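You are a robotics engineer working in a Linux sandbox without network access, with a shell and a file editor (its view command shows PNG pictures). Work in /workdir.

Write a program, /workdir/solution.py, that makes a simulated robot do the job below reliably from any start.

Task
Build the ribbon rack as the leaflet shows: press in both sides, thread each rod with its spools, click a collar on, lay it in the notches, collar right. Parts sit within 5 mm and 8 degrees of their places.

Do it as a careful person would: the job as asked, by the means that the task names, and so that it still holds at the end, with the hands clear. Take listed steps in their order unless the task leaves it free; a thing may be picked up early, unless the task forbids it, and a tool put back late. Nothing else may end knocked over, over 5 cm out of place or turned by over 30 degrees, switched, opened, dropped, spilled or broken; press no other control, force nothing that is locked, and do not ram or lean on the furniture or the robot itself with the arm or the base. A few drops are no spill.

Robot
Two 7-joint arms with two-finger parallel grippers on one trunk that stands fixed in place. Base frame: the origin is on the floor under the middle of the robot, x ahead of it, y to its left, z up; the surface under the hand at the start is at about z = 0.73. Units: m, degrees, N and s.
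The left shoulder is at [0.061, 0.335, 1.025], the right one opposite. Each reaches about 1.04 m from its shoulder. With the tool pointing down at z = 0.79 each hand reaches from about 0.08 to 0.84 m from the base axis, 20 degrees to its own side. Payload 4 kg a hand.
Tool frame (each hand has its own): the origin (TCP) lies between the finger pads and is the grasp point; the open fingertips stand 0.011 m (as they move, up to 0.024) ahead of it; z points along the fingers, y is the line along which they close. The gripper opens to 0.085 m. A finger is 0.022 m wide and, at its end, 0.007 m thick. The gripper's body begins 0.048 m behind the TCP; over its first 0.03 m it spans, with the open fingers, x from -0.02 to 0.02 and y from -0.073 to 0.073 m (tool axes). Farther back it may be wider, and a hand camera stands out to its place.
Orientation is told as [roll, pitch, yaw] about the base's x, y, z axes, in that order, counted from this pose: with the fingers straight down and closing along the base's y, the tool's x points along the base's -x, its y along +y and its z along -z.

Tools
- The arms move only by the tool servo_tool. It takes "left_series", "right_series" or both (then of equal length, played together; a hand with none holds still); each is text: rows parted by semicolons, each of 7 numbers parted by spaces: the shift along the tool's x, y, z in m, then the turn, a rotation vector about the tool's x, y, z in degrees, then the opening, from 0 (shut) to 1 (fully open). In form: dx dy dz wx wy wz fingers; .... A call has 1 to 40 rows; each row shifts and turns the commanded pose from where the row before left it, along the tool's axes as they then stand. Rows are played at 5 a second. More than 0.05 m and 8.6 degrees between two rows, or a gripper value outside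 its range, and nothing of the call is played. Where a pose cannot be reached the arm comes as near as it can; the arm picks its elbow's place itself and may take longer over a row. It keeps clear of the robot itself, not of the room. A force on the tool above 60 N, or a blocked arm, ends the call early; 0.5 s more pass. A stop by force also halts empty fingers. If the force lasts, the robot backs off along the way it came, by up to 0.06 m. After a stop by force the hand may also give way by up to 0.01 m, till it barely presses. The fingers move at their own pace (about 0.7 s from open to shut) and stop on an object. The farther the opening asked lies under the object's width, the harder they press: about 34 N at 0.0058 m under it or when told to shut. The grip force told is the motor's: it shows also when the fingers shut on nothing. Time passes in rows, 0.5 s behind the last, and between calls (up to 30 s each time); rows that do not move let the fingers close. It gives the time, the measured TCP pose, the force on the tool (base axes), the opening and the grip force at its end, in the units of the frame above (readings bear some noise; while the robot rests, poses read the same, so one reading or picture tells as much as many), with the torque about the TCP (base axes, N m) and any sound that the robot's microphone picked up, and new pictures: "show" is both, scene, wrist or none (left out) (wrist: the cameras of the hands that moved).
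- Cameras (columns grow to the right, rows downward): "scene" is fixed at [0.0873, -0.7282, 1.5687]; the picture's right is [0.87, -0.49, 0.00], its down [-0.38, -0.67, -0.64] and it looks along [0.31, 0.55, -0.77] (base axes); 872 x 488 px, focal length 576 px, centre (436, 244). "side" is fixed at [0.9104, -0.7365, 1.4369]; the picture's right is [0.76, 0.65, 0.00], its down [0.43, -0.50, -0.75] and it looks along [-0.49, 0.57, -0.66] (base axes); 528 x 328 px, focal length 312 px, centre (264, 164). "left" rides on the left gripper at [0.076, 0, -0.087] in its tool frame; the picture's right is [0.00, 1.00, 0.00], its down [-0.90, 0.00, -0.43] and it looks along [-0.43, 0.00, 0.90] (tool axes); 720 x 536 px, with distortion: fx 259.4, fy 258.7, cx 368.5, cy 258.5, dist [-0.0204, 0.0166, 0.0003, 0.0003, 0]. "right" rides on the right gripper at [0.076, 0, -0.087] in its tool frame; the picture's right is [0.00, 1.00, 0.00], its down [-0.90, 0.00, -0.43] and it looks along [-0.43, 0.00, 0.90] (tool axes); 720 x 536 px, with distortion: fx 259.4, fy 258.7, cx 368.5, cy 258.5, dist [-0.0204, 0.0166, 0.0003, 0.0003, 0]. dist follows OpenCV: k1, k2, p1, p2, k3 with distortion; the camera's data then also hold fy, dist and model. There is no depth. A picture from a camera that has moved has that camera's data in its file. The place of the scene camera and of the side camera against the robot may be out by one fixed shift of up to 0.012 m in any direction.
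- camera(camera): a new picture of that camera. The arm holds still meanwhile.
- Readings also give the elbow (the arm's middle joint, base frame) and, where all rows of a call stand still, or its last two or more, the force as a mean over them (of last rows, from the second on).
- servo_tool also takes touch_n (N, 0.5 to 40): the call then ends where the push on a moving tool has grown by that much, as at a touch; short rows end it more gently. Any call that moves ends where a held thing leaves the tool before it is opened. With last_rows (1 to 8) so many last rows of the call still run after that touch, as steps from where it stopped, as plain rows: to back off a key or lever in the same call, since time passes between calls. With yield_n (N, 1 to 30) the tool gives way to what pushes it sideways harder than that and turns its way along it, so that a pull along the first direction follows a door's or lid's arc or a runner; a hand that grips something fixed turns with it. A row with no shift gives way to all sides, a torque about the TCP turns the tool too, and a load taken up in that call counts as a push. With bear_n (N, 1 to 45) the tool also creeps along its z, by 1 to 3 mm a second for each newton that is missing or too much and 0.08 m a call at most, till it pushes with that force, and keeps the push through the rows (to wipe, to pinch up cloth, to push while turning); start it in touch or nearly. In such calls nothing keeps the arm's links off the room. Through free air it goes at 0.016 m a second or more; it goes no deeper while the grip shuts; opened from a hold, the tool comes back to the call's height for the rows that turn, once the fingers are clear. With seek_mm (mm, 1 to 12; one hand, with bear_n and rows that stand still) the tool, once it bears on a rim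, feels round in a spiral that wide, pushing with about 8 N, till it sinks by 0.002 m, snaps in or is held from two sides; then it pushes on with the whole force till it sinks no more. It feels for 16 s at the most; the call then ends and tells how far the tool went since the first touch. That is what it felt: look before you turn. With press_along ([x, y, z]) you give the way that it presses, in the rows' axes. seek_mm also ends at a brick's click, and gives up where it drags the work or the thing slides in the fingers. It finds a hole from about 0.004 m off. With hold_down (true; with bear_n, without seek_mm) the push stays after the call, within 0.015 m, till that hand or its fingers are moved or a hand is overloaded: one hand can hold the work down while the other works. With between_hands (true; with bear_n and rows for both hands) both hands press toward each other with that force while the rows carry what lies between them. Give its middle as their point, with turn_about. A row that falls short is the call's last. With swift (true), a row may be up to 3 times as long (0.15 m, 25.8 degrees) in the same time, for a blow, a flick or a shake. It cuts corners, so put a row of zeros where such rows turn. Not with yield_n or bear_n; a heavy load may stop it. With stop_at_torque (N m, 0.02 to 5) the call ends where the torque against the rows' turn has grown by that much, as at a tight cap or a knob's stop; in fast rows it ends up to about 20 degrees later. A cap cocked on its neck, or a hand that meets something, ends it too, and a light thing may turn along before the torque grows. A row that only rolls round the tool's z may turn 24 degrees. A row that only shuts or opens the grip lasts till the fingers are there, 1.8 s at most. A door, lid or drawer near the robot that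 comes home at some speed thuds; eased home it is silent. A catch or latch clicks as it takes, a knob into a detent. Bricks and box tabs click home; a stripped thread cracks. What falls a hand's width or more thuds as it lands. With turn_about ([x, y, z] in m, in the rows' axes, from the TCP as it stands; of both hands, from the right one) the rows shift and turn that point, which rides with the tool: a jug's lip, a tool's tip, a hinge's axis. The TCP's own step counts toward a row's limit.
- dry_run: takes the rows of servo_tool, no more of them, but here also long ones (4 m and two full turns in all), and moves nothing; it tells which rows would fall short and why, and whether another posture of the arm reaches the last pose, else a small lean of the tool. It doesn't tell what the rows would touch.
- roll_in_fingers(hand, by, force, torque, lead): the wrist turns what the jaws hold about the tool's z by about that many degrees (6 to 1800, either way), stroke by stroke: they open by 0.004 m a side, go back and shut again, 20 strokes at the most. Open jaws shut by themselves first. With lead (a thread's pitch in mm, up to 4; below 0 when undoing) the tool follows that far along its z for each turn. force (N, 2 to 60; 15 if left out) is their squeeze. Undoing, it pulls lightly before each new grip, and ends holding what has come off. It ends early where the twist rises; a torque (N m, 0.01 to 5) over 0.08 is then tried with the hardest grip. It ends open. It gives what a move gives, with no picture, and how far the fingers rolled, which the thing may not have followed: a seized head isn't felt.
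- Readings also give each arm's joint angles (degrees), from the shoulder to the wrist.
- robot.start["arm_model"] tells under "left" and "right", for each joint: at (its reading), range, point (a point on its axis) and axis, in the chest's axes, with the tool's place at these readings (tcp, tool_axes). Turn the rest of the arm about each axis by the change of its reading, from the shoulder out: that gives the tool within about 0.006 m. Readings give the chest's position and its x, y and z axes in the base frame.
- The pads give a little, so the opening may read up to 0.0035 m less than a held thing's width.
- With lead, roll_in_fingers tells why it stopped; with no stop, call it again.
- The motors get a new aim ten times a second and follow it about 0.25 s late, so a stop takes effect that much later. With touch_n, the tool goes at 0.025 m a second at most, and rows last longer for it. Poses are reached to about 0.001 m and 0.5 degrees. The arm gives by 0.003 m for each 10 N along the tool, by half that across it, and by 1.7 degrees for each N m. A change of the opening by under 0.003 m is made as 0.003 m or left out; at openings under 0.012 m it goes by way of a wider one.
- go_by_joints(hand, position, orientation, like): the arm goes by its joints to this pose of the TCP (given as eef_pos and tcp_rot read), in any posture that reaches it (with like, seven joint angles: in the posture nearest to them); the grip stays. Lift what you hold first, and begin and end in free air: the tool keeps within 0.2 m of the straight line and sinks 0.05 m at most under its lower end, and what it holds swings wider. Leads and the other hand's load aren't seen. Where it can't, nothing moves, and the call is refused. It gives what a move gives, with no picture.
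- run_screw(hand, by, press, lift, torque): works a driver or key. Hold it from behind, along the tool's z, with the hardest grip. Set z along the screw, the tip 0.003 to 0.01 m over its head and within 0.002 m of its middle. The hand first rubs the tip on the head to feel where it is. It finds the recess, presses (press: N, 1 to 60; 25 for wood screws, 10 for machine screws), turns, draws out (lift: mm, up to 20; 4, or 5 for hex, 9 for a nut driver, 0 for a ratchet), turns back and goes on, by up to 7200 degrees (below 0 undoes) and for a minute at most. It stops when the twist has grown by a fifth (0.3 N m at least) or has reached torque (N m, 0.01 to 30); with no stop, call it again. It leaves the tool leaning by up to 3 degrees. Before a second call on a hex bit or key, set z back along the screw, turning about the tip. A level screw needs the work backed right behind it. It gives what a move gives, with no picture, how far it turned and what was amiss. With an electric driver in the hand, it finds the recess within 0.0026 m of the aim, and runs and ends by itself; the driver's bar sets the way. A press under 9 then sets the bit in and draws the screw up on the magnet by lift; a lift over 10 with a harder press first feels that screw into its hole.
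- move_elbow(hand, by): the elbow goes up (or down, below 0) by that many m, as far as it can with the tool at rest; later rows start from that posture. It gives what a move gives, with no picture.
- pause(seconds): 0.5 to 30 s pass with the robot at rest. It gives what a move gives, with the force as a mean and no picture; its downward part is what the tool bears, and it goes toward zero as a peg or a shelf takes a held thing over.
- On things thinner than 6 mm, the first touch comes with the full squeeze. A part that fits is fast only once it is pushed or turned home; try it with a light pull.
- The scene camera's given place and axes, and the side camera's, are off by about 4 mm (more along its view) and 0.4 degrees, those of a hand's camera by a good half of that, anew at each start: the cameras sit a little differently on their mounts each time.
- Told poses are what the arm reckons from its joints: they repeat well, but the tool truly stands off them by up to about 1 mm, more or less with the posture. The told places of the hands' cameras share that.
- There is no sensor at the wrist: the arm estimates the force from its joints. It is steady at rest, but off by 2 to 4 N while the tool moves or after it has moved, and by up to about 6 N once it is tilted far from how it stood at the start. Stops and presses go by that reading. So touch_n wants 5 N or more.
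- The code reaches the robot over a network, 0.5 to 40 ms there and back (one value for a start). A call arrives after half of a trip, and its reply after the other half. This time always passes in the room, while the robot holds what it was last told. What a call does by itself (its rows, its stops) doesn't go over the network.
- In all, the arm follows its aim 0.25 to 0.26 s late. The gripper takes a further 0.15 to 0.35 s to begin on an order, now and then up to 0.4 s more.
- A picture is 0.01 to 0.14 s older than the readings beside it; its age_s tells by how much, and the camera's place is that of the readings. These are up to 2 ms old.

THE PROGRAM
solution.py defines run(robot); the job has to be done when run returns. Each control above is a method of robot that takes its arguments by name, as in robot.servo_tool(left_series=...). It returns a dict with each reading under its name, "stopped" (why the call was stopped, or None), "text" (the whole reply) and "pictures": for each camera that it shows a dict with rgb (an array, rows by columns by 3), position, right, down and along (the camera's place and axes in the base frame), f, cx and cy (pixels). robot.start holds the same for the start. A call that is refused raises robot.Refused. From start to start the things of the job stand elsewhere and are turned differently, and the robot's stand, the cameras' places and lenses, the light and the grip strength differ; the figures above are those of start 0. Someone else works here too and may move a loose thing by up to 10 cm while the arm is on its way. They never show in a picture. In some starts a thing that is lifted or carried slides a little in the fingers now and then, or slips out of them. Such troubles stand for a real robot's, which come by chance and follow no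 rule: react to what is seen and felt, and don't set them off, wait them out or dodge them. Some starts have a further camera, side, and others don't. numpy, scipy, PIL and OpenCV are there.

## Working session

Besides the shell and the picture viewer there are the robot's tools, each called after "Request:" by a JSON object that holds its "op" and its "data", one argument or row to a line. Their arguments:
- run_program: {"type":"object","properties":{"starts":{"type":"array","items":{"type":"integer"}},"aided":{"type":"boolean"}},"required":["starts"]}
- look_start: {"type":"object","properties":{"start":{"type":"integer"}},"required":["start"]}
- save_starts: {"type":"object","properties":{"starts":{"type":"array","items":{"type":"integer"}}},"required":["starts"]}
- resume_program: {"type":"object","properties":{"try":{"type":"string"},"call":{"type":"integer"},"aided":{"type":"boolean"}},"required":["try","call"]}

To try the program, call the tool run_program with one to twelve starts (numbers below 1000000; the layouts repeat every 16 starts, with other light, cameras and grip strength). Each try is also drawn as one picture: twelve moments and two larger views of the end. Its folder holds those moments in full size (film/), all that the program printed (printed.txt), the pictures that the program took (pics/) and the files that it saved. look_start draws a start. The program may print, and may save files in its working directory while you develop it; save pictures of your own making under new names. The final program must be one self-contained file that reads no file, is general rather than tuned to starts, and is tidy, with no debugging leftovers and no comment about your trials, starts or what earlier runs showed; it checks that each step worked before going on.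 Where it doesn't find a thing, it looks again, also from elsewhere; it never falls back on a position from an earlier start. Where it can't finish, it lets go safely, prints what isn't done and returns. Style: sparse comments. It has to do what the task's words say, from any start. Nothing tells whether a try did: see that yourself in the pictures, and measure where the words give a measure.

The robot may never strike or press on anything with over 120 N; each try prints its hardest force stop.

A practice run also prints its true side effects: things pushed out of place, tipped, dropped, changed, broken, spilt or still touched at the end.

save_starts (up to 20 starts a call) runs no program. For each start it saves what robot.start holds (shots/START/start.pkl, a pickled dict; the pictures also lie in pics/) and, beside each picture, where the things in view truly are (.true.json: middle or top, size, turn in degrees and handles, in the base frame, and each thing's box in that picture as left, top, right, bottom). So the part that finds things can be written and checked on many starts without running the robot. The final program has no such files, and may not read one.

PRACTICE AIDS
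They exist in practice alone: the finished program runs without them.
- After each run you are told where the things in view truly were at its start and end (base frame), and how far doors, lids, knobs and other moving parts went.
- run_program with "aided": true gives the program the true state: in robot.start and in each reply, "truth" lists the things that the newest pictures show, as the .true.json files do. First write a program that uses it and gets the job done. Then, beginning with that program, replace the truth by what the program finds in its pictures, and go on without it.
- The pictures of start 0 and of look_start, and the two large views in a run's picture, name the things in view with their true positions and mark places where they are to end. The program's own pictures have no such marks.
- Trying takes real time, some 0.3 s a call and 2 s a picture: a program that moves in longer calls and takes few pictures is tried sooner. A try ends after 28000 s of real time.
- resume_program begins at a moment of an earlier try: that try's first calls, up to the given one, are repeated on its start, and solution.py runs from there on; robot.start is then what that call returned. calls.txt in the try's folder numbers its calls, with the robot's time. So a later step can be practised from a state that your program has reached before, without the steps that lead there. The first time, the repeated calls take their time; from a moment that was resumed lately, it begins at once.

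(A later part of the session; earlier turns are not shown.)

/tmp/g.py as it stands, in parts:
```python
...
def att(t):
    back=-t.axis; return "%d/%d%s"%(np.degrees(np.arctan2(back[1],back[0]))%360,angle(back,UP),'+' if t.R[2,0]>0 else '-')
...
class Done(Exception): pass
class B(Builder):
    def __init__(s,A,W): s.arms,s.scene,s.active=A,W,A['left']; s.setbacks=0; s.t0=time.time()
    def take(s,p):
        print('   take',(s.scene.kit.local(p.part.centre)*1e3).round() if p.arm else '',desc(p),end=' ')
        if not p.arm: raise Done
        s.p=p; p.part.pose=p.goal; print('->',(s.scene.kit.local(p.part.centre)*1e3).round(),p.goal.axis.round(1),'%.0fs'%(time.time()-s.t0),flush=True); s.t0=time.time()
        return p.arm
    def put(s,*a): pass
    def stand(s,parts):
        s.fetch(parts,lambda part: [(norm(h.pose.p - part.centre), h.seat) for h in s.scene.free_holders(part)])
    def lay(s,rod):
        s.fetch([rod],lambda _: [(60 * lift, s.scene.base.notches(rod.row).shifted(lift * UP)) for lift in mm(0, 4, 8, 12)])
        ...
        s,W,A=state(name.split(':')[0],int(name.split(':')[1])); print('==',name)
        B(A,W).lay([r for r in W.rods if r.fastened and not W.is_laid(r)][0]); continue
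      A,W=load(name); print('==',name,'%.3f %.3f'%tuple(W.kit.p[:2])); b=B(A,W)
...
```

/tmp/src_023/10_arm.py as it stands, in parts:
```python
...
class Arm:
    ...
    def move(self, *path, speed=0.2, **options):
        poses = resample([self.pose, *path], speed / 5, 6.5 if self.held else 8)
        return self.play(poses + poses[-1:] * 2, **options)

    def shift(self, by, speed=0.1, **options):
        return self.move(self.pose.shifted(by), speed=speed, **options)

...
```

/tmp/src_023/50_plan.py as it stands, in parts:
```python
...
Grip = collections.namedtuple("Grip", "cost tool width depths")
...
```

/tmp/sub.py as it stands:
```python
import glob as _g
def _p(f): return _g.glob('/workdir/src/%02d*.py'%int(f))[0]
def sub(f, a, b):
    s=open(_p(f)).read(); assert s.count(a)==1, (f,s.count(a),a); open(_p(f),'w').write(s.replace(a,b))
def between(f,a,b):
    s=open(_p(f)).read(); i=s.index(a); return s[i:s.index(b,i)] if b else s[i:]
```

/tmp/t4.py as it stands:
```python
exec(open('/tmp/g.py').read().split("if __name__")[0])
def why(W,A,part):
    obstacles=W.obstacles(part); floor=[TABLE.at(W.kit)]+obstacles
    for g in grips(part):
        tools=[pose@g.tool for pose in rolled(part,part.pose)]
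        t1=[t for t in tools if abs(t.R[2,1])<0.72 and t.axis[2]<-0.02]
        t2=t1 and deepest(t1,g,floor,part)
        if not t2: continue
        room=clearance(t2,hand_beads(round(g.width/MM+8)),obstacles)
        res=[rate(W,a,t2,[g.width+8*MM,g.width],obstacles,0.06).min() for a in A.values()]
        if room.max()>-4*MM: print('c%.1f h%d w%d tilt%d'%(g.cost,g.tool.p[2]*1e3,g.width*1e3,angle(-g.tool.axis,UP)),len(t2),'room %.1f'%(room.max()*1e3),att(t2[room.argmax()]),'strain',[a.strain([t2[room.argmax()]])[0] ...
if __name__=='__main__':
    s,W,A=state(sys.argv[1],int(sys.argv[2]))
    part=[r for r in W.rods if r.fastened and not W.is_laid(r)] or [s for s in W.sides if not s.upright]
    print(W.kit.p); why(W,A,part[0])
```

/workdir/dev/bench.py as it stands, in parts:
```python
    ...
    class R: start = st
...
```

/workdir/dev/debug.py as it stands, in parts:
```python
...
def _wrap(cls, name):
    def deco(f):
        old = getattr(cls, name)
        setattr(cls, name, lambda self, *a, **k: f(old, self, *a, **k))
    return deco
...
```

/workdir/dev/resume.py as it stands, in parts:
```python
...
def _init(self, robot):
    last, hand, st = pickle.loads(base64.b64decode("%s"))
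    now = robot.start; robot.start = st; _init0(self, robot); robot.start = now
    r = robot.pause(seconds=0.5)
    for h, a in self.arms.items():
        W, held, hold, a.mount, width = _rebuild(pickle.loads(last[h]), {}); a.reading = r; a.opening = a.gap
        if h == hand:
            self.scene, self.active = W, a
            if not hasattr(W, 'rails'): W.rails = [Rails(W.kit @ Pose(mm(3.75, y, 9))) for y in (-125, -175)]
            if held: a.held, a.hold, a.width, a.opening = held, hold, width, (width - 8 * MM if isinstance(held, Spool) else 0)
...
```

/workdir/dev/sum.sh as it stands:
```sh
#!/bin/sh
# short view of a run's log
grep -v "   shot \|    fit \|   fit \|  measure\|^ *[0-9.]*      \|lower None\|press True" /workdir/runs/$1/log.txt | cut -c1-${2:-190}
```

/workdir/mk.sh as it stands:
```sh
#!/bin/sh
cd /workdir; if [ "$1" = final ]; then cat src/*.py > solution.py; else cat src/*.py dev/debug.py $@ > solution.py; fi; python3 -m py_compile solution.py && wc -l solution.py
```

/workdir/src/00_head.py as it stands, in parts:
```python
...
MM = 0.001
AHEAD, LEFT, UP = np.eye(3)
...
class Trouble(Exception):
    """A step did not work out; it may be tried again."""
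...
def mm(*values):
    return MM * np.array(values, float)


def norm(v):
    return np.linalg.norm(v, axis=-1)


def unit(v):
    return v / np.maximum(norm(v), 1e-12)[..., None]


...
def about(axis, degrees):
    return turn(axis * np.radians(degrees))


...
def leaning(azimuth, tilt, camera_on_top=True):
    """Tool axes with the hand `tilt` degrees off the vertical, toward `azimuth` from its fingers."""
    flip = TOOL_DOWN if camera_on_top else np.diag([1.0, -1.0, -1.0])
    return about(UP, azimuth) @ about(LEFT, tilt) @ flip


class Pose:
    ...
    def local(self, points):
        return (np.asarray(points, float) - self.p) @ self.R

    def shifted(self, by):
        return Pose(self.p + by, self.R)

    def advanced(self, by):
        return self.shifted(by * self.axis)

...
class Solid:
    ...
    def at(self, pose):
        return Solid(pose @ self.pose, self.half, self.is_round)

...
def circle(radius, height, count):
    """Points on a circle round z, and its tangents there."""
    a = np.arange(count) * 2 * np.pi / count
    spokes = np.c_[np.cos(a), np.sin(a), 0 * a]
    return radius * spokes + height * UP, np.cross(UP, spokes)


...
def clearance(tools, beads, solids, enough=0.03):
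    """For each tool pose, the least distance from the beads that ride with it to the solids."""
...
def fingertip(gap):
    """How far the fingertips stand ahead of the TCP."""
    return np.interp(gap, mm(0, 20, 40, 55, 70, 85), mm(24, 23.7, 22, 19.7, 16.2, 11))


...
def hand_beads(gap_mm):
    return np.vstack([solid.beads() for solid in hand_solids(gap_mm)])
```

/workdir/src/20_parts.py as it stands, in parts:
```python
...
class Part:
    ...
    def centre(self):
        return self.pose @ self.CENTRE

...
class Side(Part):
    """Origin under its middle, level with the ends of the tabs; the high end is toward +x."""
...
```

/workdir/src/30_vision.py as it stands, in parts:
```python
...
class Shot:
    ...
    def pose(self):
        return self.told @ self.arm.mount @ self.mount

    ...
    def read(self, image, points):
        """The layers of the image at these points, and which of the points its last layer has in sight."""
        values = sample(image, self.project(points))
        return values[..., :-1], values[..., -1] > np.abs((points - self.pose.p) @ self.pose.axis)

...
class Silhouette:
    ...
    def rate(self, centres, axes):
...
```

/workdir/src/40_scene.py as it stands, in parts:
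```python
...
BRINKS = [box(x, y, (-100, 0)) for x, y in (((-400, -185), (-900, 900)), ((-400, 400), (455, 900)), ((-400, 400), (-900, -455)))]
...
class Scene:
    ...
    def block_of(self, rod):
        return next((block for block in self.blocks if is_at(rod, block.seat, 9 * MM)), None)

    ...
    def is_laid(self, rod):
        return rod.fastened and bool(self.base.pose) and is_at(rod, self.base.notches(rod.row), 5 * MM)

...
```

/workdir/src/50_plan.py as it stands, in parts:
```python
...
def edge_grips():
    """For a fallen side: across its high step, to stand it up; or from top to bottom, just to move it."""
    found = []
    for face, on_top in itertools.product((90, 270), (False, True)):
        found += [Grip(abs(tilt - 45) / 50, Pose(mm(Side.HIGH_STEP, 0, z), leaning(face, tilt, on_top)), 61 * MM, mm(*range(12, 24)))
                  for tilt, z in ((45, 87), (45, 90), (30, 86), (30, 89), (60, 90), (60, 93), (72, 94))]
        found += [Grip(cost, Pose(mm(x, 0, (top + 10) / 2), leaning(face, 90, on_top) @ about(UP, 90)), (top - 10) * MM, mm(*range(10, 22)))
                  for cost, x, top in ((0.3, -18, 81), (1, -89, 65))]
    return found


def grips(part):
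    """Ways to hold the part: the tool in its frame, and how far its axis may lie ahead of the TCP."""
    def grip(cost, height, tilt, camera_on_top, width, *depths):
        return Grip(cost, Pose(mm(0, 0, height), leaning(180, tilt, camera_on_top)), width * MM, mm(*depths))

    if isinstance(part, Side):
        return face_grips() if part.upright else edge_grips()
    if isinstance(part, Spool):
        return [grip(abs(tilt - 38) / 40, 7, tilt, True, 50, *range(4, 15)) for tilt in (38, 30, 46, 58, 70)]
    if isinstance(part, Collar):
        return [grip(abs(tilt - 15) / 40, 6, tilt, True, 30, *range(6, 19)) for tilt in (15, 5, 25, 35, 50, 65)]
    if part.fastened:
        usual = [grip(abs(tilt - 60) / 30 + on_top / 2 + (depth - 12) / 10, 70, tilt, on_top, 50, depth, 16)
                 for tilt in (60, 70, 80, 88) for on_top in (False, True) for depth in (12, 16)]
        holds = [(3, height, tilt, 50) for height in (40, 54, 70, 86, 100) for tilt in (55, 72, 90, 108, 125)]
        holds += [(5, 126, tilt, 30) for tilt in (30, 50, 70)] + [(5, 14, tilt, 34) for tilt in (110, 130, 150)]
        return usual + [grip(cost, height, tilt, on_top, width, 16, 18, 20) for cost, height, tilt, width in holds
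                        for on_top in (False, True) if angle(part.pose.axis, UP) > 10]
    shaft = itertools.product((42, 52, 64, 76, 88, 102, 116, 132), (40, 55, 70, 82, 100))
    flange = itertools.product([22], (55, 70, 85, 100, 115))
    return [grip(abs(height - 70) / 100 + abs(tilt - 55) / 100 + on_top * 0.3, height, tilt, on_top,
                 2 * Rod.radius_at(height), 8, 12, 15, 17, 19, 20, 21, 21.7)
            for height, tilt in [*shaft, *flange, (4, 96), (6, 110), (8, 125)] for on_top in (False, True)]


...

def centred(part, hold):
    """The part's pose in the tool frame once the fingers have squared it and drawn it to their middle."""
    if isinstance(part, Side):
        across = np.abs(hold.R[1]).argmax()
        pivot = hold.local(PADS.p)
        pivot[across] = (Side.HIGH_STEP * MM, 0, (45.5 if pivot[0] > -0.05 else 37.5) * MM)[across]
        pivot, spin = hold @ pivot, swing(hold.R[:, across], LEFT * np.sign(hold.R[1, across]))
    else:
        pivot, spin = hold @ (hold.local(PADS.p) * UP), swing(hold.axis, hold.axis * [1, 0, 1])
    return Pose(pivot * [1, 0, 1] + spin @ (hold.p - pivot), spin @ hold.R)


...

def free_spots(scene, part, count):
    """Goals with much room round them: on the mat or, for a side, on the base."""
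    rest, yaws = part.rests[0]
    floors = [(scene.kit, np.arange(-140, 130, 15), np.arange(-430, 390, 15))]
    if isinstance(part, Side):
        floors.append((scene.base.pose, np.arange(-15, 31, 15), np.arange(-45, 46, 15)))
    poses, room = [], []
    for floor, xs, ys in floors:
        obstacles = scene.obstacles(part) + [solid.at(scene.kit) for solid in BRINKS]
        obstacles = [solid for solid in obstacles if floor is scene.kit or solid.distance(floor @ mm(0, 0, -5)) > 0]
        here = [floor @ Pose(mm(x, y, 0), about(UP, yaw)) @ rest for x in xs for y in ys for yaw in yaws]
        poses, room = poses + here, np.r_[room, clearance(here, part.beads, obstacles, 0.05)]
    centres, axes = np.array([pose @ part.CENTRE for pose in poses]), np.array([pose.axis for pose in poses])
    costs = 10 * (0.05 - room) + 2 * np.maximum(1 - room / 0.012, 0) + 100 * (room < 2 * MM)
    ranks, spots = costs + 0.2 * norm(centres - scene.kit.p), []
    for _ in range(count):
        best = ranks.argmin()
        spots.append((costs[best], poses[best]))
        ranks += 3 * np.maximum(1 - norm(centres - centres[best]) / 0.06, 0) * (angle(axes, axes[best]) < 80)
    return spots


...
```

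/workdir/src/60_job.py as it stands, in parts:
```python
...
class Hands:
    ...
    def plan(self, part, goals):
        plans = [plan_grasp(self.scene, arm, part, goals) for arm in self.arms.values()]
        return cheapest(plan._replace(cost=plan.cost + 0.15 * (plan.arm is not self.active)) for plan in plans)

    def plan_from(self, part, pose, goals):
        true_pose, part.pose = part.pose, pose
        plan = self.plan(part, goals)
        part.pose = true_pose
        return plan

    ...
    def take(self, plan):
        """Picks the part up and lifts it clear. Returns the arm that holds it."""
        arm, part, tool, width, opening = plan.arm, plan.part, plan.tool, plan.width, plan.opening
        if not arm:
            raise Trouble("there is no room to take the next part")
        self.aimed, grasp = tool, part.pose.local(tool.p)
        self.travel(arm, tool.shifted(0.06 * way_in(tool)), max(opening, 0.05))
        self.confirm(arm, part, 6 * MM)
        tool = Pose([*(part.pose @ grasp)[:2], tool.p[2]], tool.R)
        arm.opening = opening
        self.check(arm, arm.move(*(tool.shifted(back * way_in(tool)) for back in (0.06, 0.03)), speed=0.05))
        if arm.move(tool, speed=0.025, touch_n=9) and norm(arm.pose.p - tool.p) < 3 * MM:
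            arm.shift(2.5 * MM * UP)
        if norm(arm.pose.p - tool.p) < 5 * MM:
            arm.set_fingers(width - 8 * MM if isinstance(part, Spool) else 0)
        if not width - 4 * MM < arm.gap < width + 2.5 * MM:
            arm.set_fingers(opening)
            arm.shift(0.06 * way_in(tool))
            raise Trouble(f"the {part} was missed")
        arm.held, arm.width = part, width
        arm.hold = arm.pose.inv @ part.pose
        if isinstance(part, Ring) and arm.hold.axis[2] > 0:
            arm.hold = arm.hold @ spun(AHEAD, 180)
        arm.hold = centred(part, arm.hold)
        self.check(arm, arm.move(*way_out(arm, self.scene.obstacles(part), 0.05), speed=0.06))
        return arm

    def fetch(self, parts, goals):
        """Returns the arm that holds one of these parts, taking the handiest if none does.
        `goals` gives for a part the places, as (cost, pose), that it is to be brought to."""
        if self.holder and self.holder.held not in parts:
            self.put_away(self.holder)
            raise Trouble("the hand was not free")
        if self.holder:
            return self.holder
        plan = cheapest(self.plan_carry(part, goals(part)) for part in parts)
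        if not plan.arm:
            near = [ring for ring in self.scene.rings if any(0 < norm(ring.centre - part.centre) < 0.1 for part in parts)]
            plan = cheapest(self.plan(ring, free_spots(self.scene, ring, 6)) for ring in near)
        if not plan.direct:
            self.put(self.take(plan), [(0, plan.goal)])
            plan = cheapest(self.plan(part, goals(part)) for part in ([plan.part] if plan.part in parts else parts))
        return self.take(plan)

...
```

```bash
cd /workdir && export OMP_NUM_THREADS=1 OPENBLAS_NUM_THREADS=1 && python3 - <<'E'
exec(open('/tmp/sub.py').read())
sub(50,'''    """For a fallen side: across its high step, to stand it up; or from top to bottom, just to move it."""''',
'''    """For a fallen side: across its high step, to stand it up; from top to bottom or by a tab, just to move it."""''')
sub(50,'''                  for cost, x, top in ((0.3, -18, 81), (1, -89, 65))]
''','''                  for cost, x, top in ((0.3, -18, 81), (1, -89, 65))]
        found += [Grip(3, Pose(mm(49.75, 0, -3.5), leaning(face, 90, on_top)), 49.5 * MM, mm(*range(12, 24)))]
''')
sub(50,"for tilt in (30, 50, 70)] + [(5, 14, tilt, 34) for tilt in (110, 130, 150)]","for tilt in (35, 43, 50, 70)] + [(5, 14, tilt, 34) for tilt in (110, 130, 140, 150)]")
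sub(50,'''def centred(part, hold):
    """The part's pose in the tool frame once the fingers have squared it and drawn it to their middle."""''',
'''def centred(part, hold, grasp):
    """The part's pose in the tool frame once the fingers have squared it and drawn the grasp point to their middle."""''')
sub(50,"        pivot[across] = (Side.HIGH_STEP * MM, 0, (45.5 if pivot[0] > -0.05 else 37.5) * MM)[across]\n","        pivot[across] = grasp[across]\n")
sub(60,"centred(part, arm.hold)","centred(part, arm.hold, grasp)")
sub(50,'''def free_spots(''','''def slides(scene, part):
    """The shifts that the part has room for along its floor; a rod only lengthwise, since it would roll."""
    ways = np.outer([1, -1], unit(part.pose.axis * [1, 1, 0])) if isinstance(part, Rod) else circle(1, 0, 8)[0] @ scene.kit.R.T
    obstacles, lengths = scene.obstacles(part) + [solid.at(scene.kit) for solid in BRINKS], np.arange(0, 0.125, 0.005)
    for way in ways:
        room = np.minimum.accumulate(clearance([part.pose.shifted(length * way) for length in lengths], part.beads, obstacles))
        lengths_free = lengths[room > min(room[0], 0) - 1.5 * MM]
        yield from (length * way for length in lengths_free[:2:-1][::5])


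def plan_push(scene, arm, part, slide):
    """The best (cost, tool pose) from which the shut fingers can push the part along."""
    beads, way = hand_beads(0), unit(slide)
    tip = [*part.centre[:2], np.max((part.pose @ part.beads[:, :3])[:, 2] + part.beads[:, 3]) - 6 * MM]
    tools, backs = [], np.arange(0.13, 0, -2 * MM)
    for azimuth, tilt, roll in itertools.product(range(0, 360, 30), (0, 15, 30), (0, 90, 180, 270)):
        tool = Pose(tip, leaning(azimuth, tilt) @ about(UP, roll)).advanced(4 * MM * tilt / -30 - fingertip(0))
        room = clearance([tool.shifted(-back * way) for back in backs], beads[beads[:, 2] > 8 * MM], part.solids, 2 * MM)
        tools.append(tool.shifted(-backs[np.argmax(room < 2 * MM) - 1] * way))
    costs = sum(rate(scene, arm, [tool.shifted(share * slide) for tool in tools], [0], scene.obstacles(part), 0.05)
                for share in (0, 0.5, 1))
    return costs.min(), tools[costs.argmin()]


def free_spots(''')
sub(60,'''    def fetch(self''','''    def push_free(self, parts):
        """Pushes one of these parts to where it can be taken, if there is such a place."""
        options = [(*plan_push(self.scene, arm, part, slide), arm, part, slide)
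                   for part in parts for slide in slides(self.scene, part) for arm in self.arms.values()]
        for cost, tool, arm, part, slide in sorted(options, key=lambda option: option[0] - 10 * norm(option[-1])):
            there = part.pose.shifted(slide)
            if cost < np.inf and self.plan_from(part, there, [(0, there)]).arm:
                self.aimed = tool
                self.travel(arm, tool.shifted(0.05 * UP), MM)
                if not arm.move(tool, speed=0.025, touch_n=8):
                    arm.shift(slide, speed=0.025, touch_n=12)
                    part.pose = part.pose.shifted(arm.pose.p - tool.p)
                arm.move(arm.pose.shifted(-0.05 * slide), arm.pose.shifted(0.05 * UP - 0.05 * slide), speed=0.05)
                raise Trouble(f"the {part} had to be pushed free")

    def fetch(self''')
sub(60,'''        if not plan.arm:
            near''','''        if not plan.arm:
            self.push_free(parts)
            near''')
s=open('/tmp/g.py').read()
s=s.replace("    def put(s,*a): pass","""    def put(s,*a): pass
    def travel(s,arm,tool,o=None): print('   push',arm.name,att(tool),(s.scene.kit.local(tool.p)*1e3).round(),'%.0fs'%(time.time()-s.t0)); arm.move=lambda *a,**k:None; arm.shift=lambda by,**k:(print('   by',by*1e3),done())""").replace("class B(","def done(): raise Done\nclass B(")
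s=s.replace("        B(A,W).lay([r for r in W.rods if r.fastened and not W.is_laid(r)][0]); continue","""        b=B(A,W); fallen=[q for q in W.sides if not q.upright]+[r for r in W.rods if not r.fastened and not W.block_of(r)]
        b.stand(fallen) if fallen else b.lay([r for r in W.rods if r.fastened and not W.is_laid(r)][0]); continue""")
open('/tmp/g.py','w').write(s)
E
python3 /tmp/g.py 026_start9:123 026_start4:64;  python3 /tmp/t4.py 026_start9 123 | tail -4
```

```text
== 026_start9:123
   push right 180/29+ [127.   4. 136.] 17s
   by [-119.42  -11.74   -0.  ]

== 026_start4:64
   take [ 6.  5. 22.] side r 1.8 127/0+ roll-0.0 h-3 d52 t90 o65 -> [ 13. -44.  22.] [-0.  1. -0.] 18s
   take [ 13. -44.  22.] side r 3.1 89/18+ roll0.0 h99 d63 t72 o77 -> [   5. -175.   48.] [0. 0. 1.] 0s
c3.0 h70 w50 tilt125 13 room 0.4 348/36+ strain [np.float64(1.7), np.float64(1.7)] [inf inf]
c5.0 h126 w30 tilt50 15 room -3.7 171/41+ strain [np.float64(1.0), np.float64(0.0)] [inf inf]
c5.0 h126 w30 tilt50 15 room -3.7 171/41- strain [np.float64(0.4), np.float64(0.0)] [inf inf]
c5.0 h14 w34 tilt110 15 room 4.1 35/22+ strain [np.float64(1.7), np.float64(1.7)] [inf inf]
```

```bash
cd /workdir && cat >> dev/lab.py <<'E'
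@_wrap(Builder, "look_again")
def _(old, self):
    if self.setbacks > 4: self.setbacks = 10; raise Trouble("lab: enough")
    return old(self)
E
echo '_FRESH[0]=False; _TRIALS.update({"left":0,"right":0,0:5,1:3,2:3})' > /tmp/x.py; python3 dev/resume.py 026_start9 123 dev/lab.py /tmp/x.py
```

```text
2330 solution.py
call 612
```

Request:
{"op": "resume_program", "data": {
  "try": "026_start9",
  "call": 612
}}

```text
start 9: the program ran to its end; ended at 3051 s after 999 calls; force stops 0; side effects: none; picture: runs/027_start9/film.png
truly, at the start (base frame, m): spool rod middle [0.512, 0.288, 0.751], turned 156.0 degrees; red ribbon spool middle [0.617, -0.216, 0.75], turned -160.0 degrees; gold ribbon spool middle [0.614, 0.405, 0.75], turned -90.0 degrees; green ribbon spool middle [0.645, -0.358, 0.75], turned 129.0 degrees; white ribbon spool middle [0.727, 0.356, 0.75], turned 101.0 degrees; spool rod middle [0.619, 0.185, 0.815], turned -89.0 degrees; blue ribbon spool middle [0.491, 0.327, 0.75], turned 11.0 degrees; white ribbon spool middle [0.555, -0.383, 0.75], turned 32.0 degrees; pink ribbon spool middle [0.519, 0.405, 0.75], turned -90.0 degrees; red ribbon spool middle [0.708, 0.444, 0.75], turned 55.0 degrees; spool rod middle [0.634, 0.229, 0.751], turned 76.0 degrees; green ribbon spool middle [0.614, 0.32, 0.75], turned -90.0 degrees; pink ribbon spool middle [0.519, -0.2, 0.75], turned -90.0 degrees; gold ribbon spool middle [0.768, -0.344, 0.75], turned -50.0 degrees; blue ribbon spool middle [0.799, -0.209, 0.75], turned 46.0 degrees; stepped rack side middle [0.629, -0.075, 0.787], turned -90.0 degrees
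truly, at the end (base frame, m): spool rod middle [0.565, 0.05, 0.797], turned -179.0 degrees; red ribbon spool middle [0.565, 0.085, 0.796], turned -179.0 degrees; gold ribbon spool middle [0.689, 0.041, 0.828], turned -179.0 degrees; green ribbon spool middle [0.565, 0.04, 0.796], turned -179.0 degrees; white ribbon spool middle [0.626, 0.062, 0.812], turned 1.0 degrees; spool rod middle [0.627, 0.049, 0.813], turned -179.0 degrees; blue ribbon spool middle [0.626, 0.085, 0.812], turned 1.0 degrees; white ribbon spool middle [0.565, 0.018, 0.796], turned -179.0 degrees; pink ribbon spool middle [0.627, 0.04, 0.812], turned -179.0 degrees; red ribbon spool middle [0.627, 0.018, 0.812], turned 1.0 degrees; spool rod middle [0.689, 0.049, 0.829], turned -179.0 degrees; green ribbon spool middle [0.688, 0.085, 0.828], turned 1.0 degrees; pink ribbon spool middle [0.689, 0.063, 0.828], turned -179.0 degrees; gold ribbon spool middle [0.565, 0.063, 0.796], turned 1.0 degrees; blue ribbon spool middle [0.689, 0.019, 0.828], turned 1.0 degrees; stepped rack side middle [0.627, -0.012, 0.795], turned -89.0 degrees
OK ['1082:1.00353 is not a number from 0 to 1', '1165:the rod had to be pushed free', '1294:the rod slipped out of the fingers', '1439:the rod slipped out of the fingers', '1602:the rod slipped out of the fingers', '1749:the rod slipped out of the fingers', '2031:the rod slipped out of the fingers', '2174:the rod slipped out of the fingers', '2297:the rod slipped out of the fingers', '2597:the rod slipped out of the fingers', '2750:the rod slipped out of the fingers', '2894:the rod slipped out of the fingers']
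{'left': 0, 'right': 0, 0: 0, 1: 0, 2: 0}
```

```bash
cd /workdir && sh dev/sum.sh 027_start9 150 | grep "INJECT\|search\|stopped\|heard" | grep -v "heard: a snap\|RECOV" | head -12; sed -i 's/a.opening = a.gap$/a.opening = min(a.gap, FULL_GAP)/' dev/resume.py; echo '_FRESH[0]=False; _TRIALS.update({"left":0,"right":9,0:3,1:0,2:0})' > /tmp/x.py; python3 dev/resume.py 026_start4 64 dev/lab.py /tmp/x.py
```

```text
1128.1   search
1196.5   search
1290.9 INJECT carry rod [ 42.8  15.5 156. ] az273 tilt34 cam+0.5
1333.4   search rod (array([-2.1, 23. , 79.4]), array([ 0.1, -0.5, -0.8]))
1435.8 INJECT carry rod [-16.3  64.5 158.5] az223 tilt56 cam+0.3
1470.1   search rod (array([-34. ,  99.8,  31.6]), array([-1. ,  0.2, -0.2]))
1598.3 INJECT carry rod [ 42.1  16.4 155.2] az237 tilt43 cam+0.6
1634.2   search rod (array([ 90. , -15.2,  42.5]), array([-0.9, -0.5,  0. ]))
1745.6 INJECT carry rod [-53.1  95.7 155.5] az284 tilt51 cam+0.3
1779.7   search rod (array([-34.6, 198.9,  24.9]), array([ 0.1,  1. , -0. ])) collar (array([-104. ,  219.7,    5.1]), array([-0.,  0.,  1.]))
2028.8 INJECT carry rod [-15.9  70.9 157. ] az325 tilt22 cam-0.2
2068.1   search rod (array([-47.5, 197.6,  25.1]), array([ 0.3, -0.9, -0. ])) collar (array([-109.8,  231.5,    5.2]), array([-0.,  0.,  1.]))
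2330 solution.py
call 310
```

Request:
{"op": "resume_program", "data": {
  "try": "026_start4",
  "call": 310
}}

```text
start 4: the program ran to its end; ended at 2821 s after 1273 calls; force stops 0; side effects: none; picture: runs/028_start4/film.png
truly, at the start (base frame, m): spool rod middle [0.469, 0.085, 0.815], turned -90.0 degrees; red ribbon spool middle [0.543, -0.385, 0.75], turned 146.0 degrees; gold ribbon spool middle [0.564, 0.305, 0.75], turned -90.0 degrees; green ribbon spool middle [0.617, -0.46, 0.75], turned 85.0 degrees; white ribbon spool middle [0.687, 0.225, 0.75], turned 83.0 degrees; spool rod middle [0.569, 0.085, 0.815], turned -90.0 degrees; blue ribbon spool middle [0.469, 0.22, 0.75], turned -90.0 degrees; white ribbon spool middle [0.454, -0.467, 0.75], turned 38.0 degrees; pink ribbon spool middle [0.481, 0.371, 0.75], turned 67.0 degrees; red ribbon spool middle [0.695, 0.388, 0.75], turned -35.0 degrees; spool rod middle [0.669, 0.085, 0.815], turned -90.0 degrees; green ribbon spool middle [0.564, 0.22, 0.75], turned -90.0 degrees; pink ribbon spool middle [0.434, -0.313, 0.75], turned 121.0 degrees; gold ribbon spool middle [0.716, -0.416, 0.75], turned 141.0 degrees; blue ribbon spool middle [0.659, -0.3, 0.75], turned -90.0 degrees; stepped rack side middle [0.579, -0.175, 0.787], turned -90.0 degrees
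truly, at the end (base frame, m): spool rod middle [0.638, -0.049, 0.829], turned -180.0 degrees; red ribbon spool middle [0.514, -0.014, 0.796], turned -180.0 degrees; gold ribbon spool middle [0.515, -0.036, 0.796], turned -180.0 degrees; green ribbon spool middle [0.638, -0.014, 0.828], turned 0.0 degrees; white ribbon spool middle [0.577, -0.038, 0.812], turned -180.0 degrees; spool rod middle [0.577, -0.051, 0.813], turned 0.0 degrees; blue ribbon spool middle [0.577, -0.015, 0.812], turned 0.0 degrees; white ribbon spool middle [0.515, -0.081, 0.796], turned 0.0 degrees; pink ribbon spool middle [0.638, -0.037, 0.828], turned -180.0 degrees; red ribbon spool middle [0.577, -0.082, 0.812], turned 0.0 degrees; spool rod middle [0.515, -0.05, 0.797], turned 0.0 degrees; green ribbon spool middle [0.515, -0.059, 0.796], turned -180.0 degrees; pink ribbon spool middle [0.577, -0.06, 0.812], turned -180.0 degrees; gold ribbon spool middle [0.638, -0.059, 0.828], turned -180.0 degrees; blue ribbon spool middle [0.639, -0.081, 0.828], turned 0.0 degrees; stepped rack side middle [0.576, 0.012, 0.795], turned -90.0 degrees
OK ['617:the side is not where it should be', '1815:the blue spool was missed', '1951:the rod slipped out of the fingers', '2105:the rod slipped out of the fingers', '2275:the rod slipped out of the fingers']
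{'left': 0, 'right': 0, 0: 0, 1: 0, 2: 0}
```

```bash
cd /workdir; sh dev/sum.sh 028_start4 170 | grep "INJECT\|search\|TROUBLE\|TAKE side\|failed" | cut -c1-250 | head -60
```

```text
 568.8   TAKE side [ 5.8  4.9 22.5] 1.81 right az127 tilt0 cam+0.0 in part [ 49.7 -17.   -3.5] open 65
 617.9 TROUBLE stand the side is not where it should be
 663.4   search side (array([ 12.4, -33.5,  22.4]), array([-0.,  1., -0.]))
 663.4   TAKE side [ 12.4 -33.5  22.4] -1.34 left az81 tilt0 cam-0.0 in part [-18.  -13.   45.5] open 85
 720.7   TAKE side [ 12.5 -44.7  22.5] 1.01 right az269 tilt44 cam-0.7 in part [ 61.5 -12.7  99.7] open 77
 755.7   TAKE side [   5.1 -125.2   45.8] 0.01 right az162 tilt0 cam+0.0 in part [22. -0. 76.] open 26
 786.3   TAKE side [   6.6 -124.9   46.6] 0.01 right az198 tilt0 cam+0.0 in part [22. -0. 76.] open 26
 799.2 INJECT carry side [  4.5 -81.4  98.2] az165 tilt0 cam+0.0
 832.8   search side (array([   8.5, -171.7,   13.6]), array([-0., -1., -0.]))
 832.8   TAKE side [   8.5 -171.7   13.6] 4.58 right az283 tilt0 cam-0.0 in part [-18.   10.   45.5] open 85
 889.9   TAKE side [ 13.9 -43.2  22.7] 1.03 right az270 tilt44 cam-0.7 in part [61.5 12.7 99.7] open 77
 915.7   TAKE side [   4.8 -174.8   48.1] 0.72 right az50 tilt0 cam-0.0 in part [22. -0. 76.] open 26
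 942.8   TAKE side [   5.8 -125.1   46.8] 0.71 right az184 tilt0 cam+0.0 in part [22. -0. 76.] open 26
 956.9 INJECT carry side [  2.2 -38.3  79.7] az56 tilt0 cam-0.0
1001.9   search side (array([  1.8, -39. ,  66.4]), array([0., 0., 1.]))
1001.9   TAKE side [  1.8 -39.   66.4] -4.73 left az179 tilt7 cam+0.1 in part [21.2  0.  75.9] open 26
1042.1   TAKE side [   6.5 -125.5   46.1] 0.58 left az179 tilt16 cam+0.3 in part [20.3 -0.  75.8] open 26
1053.4 INJECT lift side [   6.7 -125.6   96.6] az179 tilt16 cam+0.3
1056.6   take failed: ['[  26.8 -125.5  103.3] F[ 0.6  1.8 -0.1] g26.4', '[  27.1 -125.8   73.5] F[ 0.9  2.8 -0.1] g26.4', '[  27.  -125.6   73.5] F[ 0.9  3.2 -0.1] g9.9'
1093.0   search side (array([   5.4, -125.1,   48.1]), array([0., 0., 1.]))
1093.0   TAKE side [   5.4 -125.1   48.1] 1.41 right az24 tilt0 cam-0.0 in part [22.  0. 76.] open 26
1127.0   TAKE side [   5.2 -124.6   46.5] 1.41 right az245 tilt0 cam+0.0 in part [22. -0. 76.] open 26
1138.8 INJECT lift side [   5.4 -124.1   96.9] az210 tilt0 cam+0.0
1142.2   take failed: ['[  27.9 -125.2  104.7] F[ 0.3 -0.7  0.5] g26.4', '[  27.2 -124.7   74. ] F[-1.6 -0.6  1.4] g26.4', '[  27.2 -124.8   74.2] F[-2.5 -0.4  1.6] g9.9'
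1180.5   search side (array([   4.1, -124.7,   48.3]), array([0., 0., 1.]))
1180.5   TAKE side [   4.1 -124.7   48.3] 1.27 left az179 tilt15 cam+0.3 in part [20.3 -0.  75.8] open 26
1226.1   TAKE side [   5.5 -125.3   45.9] 1.28 left az180 tilt16 cam+0.3 in part [20.3 -0.  75.8] open 26
1238.0 INJECT lift side [   6.3 -125.8   95.8] az180 tilt16 cam+0.3
1241.2   take failed: ['[  26.  -125.4  103.4] F[ 1.6  2.5 -0.2] g26.4', '[  25.5 -125.6   73.3] F[0.8 2.8 0.9] g26.4', '[  25.5 -125.6   73.4] F[0.6 3.1 1.4] g9.9', '[  
1280.2   search side (array([   3.2, -125. ,   48.3]), array([0., 0., 1.]))
1280.2   TAKE side [   3.2 -125.    48.3] 1.73 left az180 tilt15 cam-0.3 in part [20.3  0.  75.8] open 26
1320.1   TAKE side [   5.7 -126.    46.7] 1.59 left az179 tilt16 cam-0.3 in part [20.3 -0.  75.8] open 26
1332.6 INJECT carry side [  4.5 -82.2  97.7] az180 tilt15 cam-0.3
1372.9   search side (array([  4.9, -67.5,  22.8]), array([ 0.,  1., -0.]))
1372.9   TAKE side [  4.9 -67.5  22.8] -1.95 right az89 tilt18 cam-0.3 in part [ 61.5 -16.2  99.3] open 77
1410.8   TAKE side [   5.  -124.3   45.8] 1.94 right az179 tilt24 cam-0.4 in part [19.6 -0.  75.5] open 26
1438.9   TAKE side [   6.3 -124.7   46.8] 1.93 right az179 tilt24 cam-0.4 in part [19.6 -0.  75.5] open 26
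1451.9 INJECT carry side [  4.4 -80.9  97.9] az180 tilt24 cam-0.4
1489.7   search side None
1521.6   search side (array([  9.1, -58.9,  22.5]), array([ 0.,  1., -0.]))
1521.6   TAKE side [  9.1 -58.9  22.5] -2.34 right az89 tilt18 cam-0.3 in part [ 61.5 -16.2  99.3] open 77
1556.4   TAKE side [   7.  -124.6   45.8] 2.11 right az169 tilt0 cam+0.0 in part [22. -0. 76.] open 26
1596.3   TAKE side [   5.7 -124.6   46.7] 2.11 right az203 tilt0 cam+0.0 in part [22. -0. 76.] open 26
1608.0 INJECT lift side [   5.7 -125.1   96.9] az125 tilt0 cam+0.0
1611.2   take failed: ['[  27.9 -124.8  104.2] F[-1.4 -1.7  1. ] g26.4', '[  27.9 -125.2   74.6] F[-0.7 -0.9  0.7] g26.4', '[  27.9 -125.2   74.8] F[-0.1 -1.2  0.4] g9.9'
1650.9   search side (array([   5.4, -125. ,   48.5]), array([0., 0., 1.]))
1650.9   TAKE side [   5.4 -125.    48.5] 1.98 left az179 tilt15 cam+0.3 in part [20.3  0.  75.8] open 26
1815.9   take failed: ['[-105.7  132.3  183.9] F[-0.1 -3.4  0. ] g58.3', '[  84.1 -253.8   82. ] F[-0.7 -1.5  0.5] g66.4', '[  82.9 -253.2   52.3] F[-0.6 -3.1  0.7] g66.4
1815.9 TROUBLE thread the blue spool was missed
1845.7   search blue spool (array([  28.5, -247. ,   10.8]), array([-0., -0.,  1.]))
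1947.4 INJECT carry rod [-41.8  83.5 208.9] az285 tilt48 cam-0.3
1951.0 TROUBLE lay the rod slipped out of the fingers
1995.0   search rod (array([-41.1, 185.8,  25. ]), array([ 0.1,  1. , -0. ])) collar (array([-94.8, 219.1,   5.5]), array([-0.,  0.,  1.]))
2101.6 INJECT carry rod [ -6.5  59.8 155.6] az219 tilt57 cam+0.6
2105.0 TROUBLE lay the rod slipped out of the fingers
2142.7   search rod (array([ 3.4, 96. , 36.7]), array([-1. , -0.1,  0.1]))
2271.7 INJECT lift rod [-105.4  135.1  125.3] az269 tilt60 cam-0.9
2275.5   take failed: ['[-104.9  124.2  109.7] F[-0.2 -2.3 -0.7] g66.0', '[-105.5  124.4   79. ] F[-0.1 -2.6  1.1] g66.0', '[-105.6  124.3   79.1] F[-0.2 -2.7  1.2] g49.5
2275.5 TROUBLE lay the rod slipped out of the fingers
2315.1   search rod (array([-103.7,  134.1,   76. ]), array([0., 0., 1.]))
```

```bash
cd /workdir && cp -r src /tmp/src_028 && awk 'length>120 {print FILENAME":"FNR": "$0}' src/*.py | cut -c5-200
```

```text
00_head.py:216:         return Solid(Pose((a + b) / 2, swing(UP, b - a)), [width * MM / 2, thickness * MM / 2, norm(b - a) / 2 + 4 * MM])
10_arm.py:76:         lift = np.arctan2(norm(wrist[:, :2]), wrist[:, 2]) - np.arctan2(fore * np.sin(elbow), upper + fore * np.cos(elbow))
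10_arm.py:79:         rest = [np.arctan2(M[:, 1, 2], M[:, 0, 2]), np.arccos(np.clip(M[:, 2, 2], -1, 1)), np.arctan2(-M[:, 2, 1], M[:, 2, 0])]
20_parts.py:128:         edge for x in ((-71.5, -43), (28.5, 79)) for y in (-61.5, 61.5) for edge in rectangle(x, (y - 5.45, y + 5.45), 0, 4)]
20_parts.py:140:         return self.marks + [(self.SEATS[place] @ points, tangents) for place in self.filled for points, tangents in Side.marks]
20_parts.py:148:         return self.pose @ Pose(self.SEATS["left"].p * [1, 0, 1] + mm(x, Rod.LENGTH / 2 - 0.5, top - 13.5), about(AHEAD, 90))
20_parts.py:173:     marks = rectangle((85, 166), (9, 125), 0, 4) + sum((rectangle((103, 149.5), (y - 12, y + 12), 0, 4) for y in ROWS), [])
20_parts.py:191:         inside = [0.75 * r * spoke + h * UP for spoke in spokes] + [0.9 * r * spoke - 0.5 * h * UP for spoke in spokes[[-1, 0, 1]]]
20_parts.py:194:         return [(p, self.colour, 1) for p in inside] + [(p, self.colour, -1) for p in outside] + [(p, "wood", 0.7) for p in hub]
20_parts.py:204:         return joined([(points + self.HEIGHT / 2 * MM * face, np.tile(face, (16, 1))) for face in (UP, -UP)] + [self.girth()])
30_vision.py:120:                                  - sample(self.vivid, uv[::every] + slides[:, None] - normals[::every])) ** 2, -1)) ** 0.25
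30_vision.py:172:                     uv = uv + shot.best_slide(uv, normals, min(30, slide * shot.focal[0] / norm(points[0] - shot.pose.p)))
30_vision.py:175:                 matches.append((i, shot, guess.part.pose.local(points), uv + offsets[:, None] * normals, normals, weights))
30_vision.py:254:                 total = total + cv2.filter2D(self.level(height)[..., i], -1, kernel[..., i], borderType=cv2.BORDER_CONSTANT)
30_vision.py:324:             steps = spread * self.random.normal(size=(3, 150, 3)) * self.random.random((3, 150, 1)) * (np.arange(150) > 0)[:, None]
40_scene.py:9: BRINKS = [box(x, y, (-100, 0)) for x, y in (((-400, -185), (-900, 900)), ((-400, 400), (455, 900)), ((-400, 400), (-900, -455)))]
40_scene.py:113:         support, count = adjust([Guess(part, 0.01, 0.01) for part in self.parts], [shot], self.parts, 0, (4, 3, 2), [shot])
40_scene.py:147:         """Refines the part's pose if the pictures bear it out. Returns how well they do, or None if it is out of view."""
40_scene.py:229:             margins = [(0.72 - rgb.max(2)) / 0.15, (rgb[..., 2] / rgb.max(2) - 0.8) / 0.1, (rgb.min(2) / rgb.max(2) - 0.55) / 0.1]
40_scene.py:238:         """Points of space that show these colours in the pictures that have them in sight, and belong to no known part."""
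40_scene.py:269:                 poses = silhouette.fits(silhouette.scatter(cloud[norm(cloud - self.kit.p) < 0.36], self.surroundings()))[:3]
40_scene.py:291:             usual = [block.seat for block in self.blocks] + [self.base.notches(row) for row in range(3) if self.base.pose]
50_plan.py:30:         found += [Grip(abs(tilt - 45) / 50, Pose(mm(Side.HIGH_STEP, 0, z), leaning(face, tilt, on_top)), 61 * MM, mm(*range(12, 24)))
50_plan.py:32:         found += [Grip(cost, Pose(mm(x, 0, (top + 10) / 2), leaning(face, 90, on_top) @ about(UP, 90)), (top - 10) * MM, mm(*range(10, 22)))
50_plan.py:53:         holds += [(5, 126, tilt, 30) for tilt in (35, 43, 50, 70)] + [(5, 14, tilt, 34) for tilt in (110, 130, 140, 150)]
50_plan.py:96:         poses = [tools[i].shifted(by) for i in able for by in (0 * UP, 0.3 * rise * UP, rise * UP, 0.6 * rise * way_in(tools[i]))]
50_plan.py:135:         tools = [tool for tool in tools if abs(tool.R[2, 1]) < (0.6 if grip.cost < 3 else 0.72) and tool.axis[2] < -0.02]
50_plan.py:153:     ways = np.outer([1, -1], unit(part.pose.axis * [1, 1, 0])) if isinstance(part, Rod) else circle(1, 0, 8)[0] @ scene.kit.R.T
50_plan.py:156:         room = np.minimum.accumulate(clearance([part.pose.shifted(length * way) for length in lengths], part.beads, obstacles))
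50_plan.py:168:         room = clearance([tool.shifted(-back * way) for back in backs], beads[beads[:, 2] > 8 * MM], part.solids, 2 * MM)
50_plan.py:200:     poses = [arm.pose.shifted(slant * min(1, lift / 0.016) + lift * UP) for slant in slants for lift in mm(8, 16, 25, 35, 50)]
50_plan.py:216:     paths = [[pose.nudged(np.r_[0, 0, 0, upright * share * turn_of(swing(pose.axis, -UP))]) for pose, share in zip(path, arch)]
50_plan.py:220:     room = clearance([arm.drawn_in(pose.shifted(lift * UP)) for pose in path for lift in lifts], beads, obstacles, margin)
60_job.py:185:             near = [ring for ring in self.scene.rings if any(0 < norm(ring.centre - part.centre) < 0.1 for part in parts)]
60_job.py:240:         cells = sorted(itertools.product(range(-4, 5), range(-2, 3)), key=lambda cell: np.hypot(0.55 * cell[0], cell[1]))
60_job.py:354:                 shots = self.look_round(scene.blocks[1].centre if part.last_seen is None else part.last_seen, self.stray)
60_job.py:363:         goals = lambda part: [(norm(holder.pose.p - part.centre), holder.seat) for holder in self.scene.free_holders(part)]
60_job.py:497:             remaining = len(self.left_to_do()) + len(self.scene.rings) - sum(map(bool, map(self.scene.block_of, self.scene.rods))) / 4
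```

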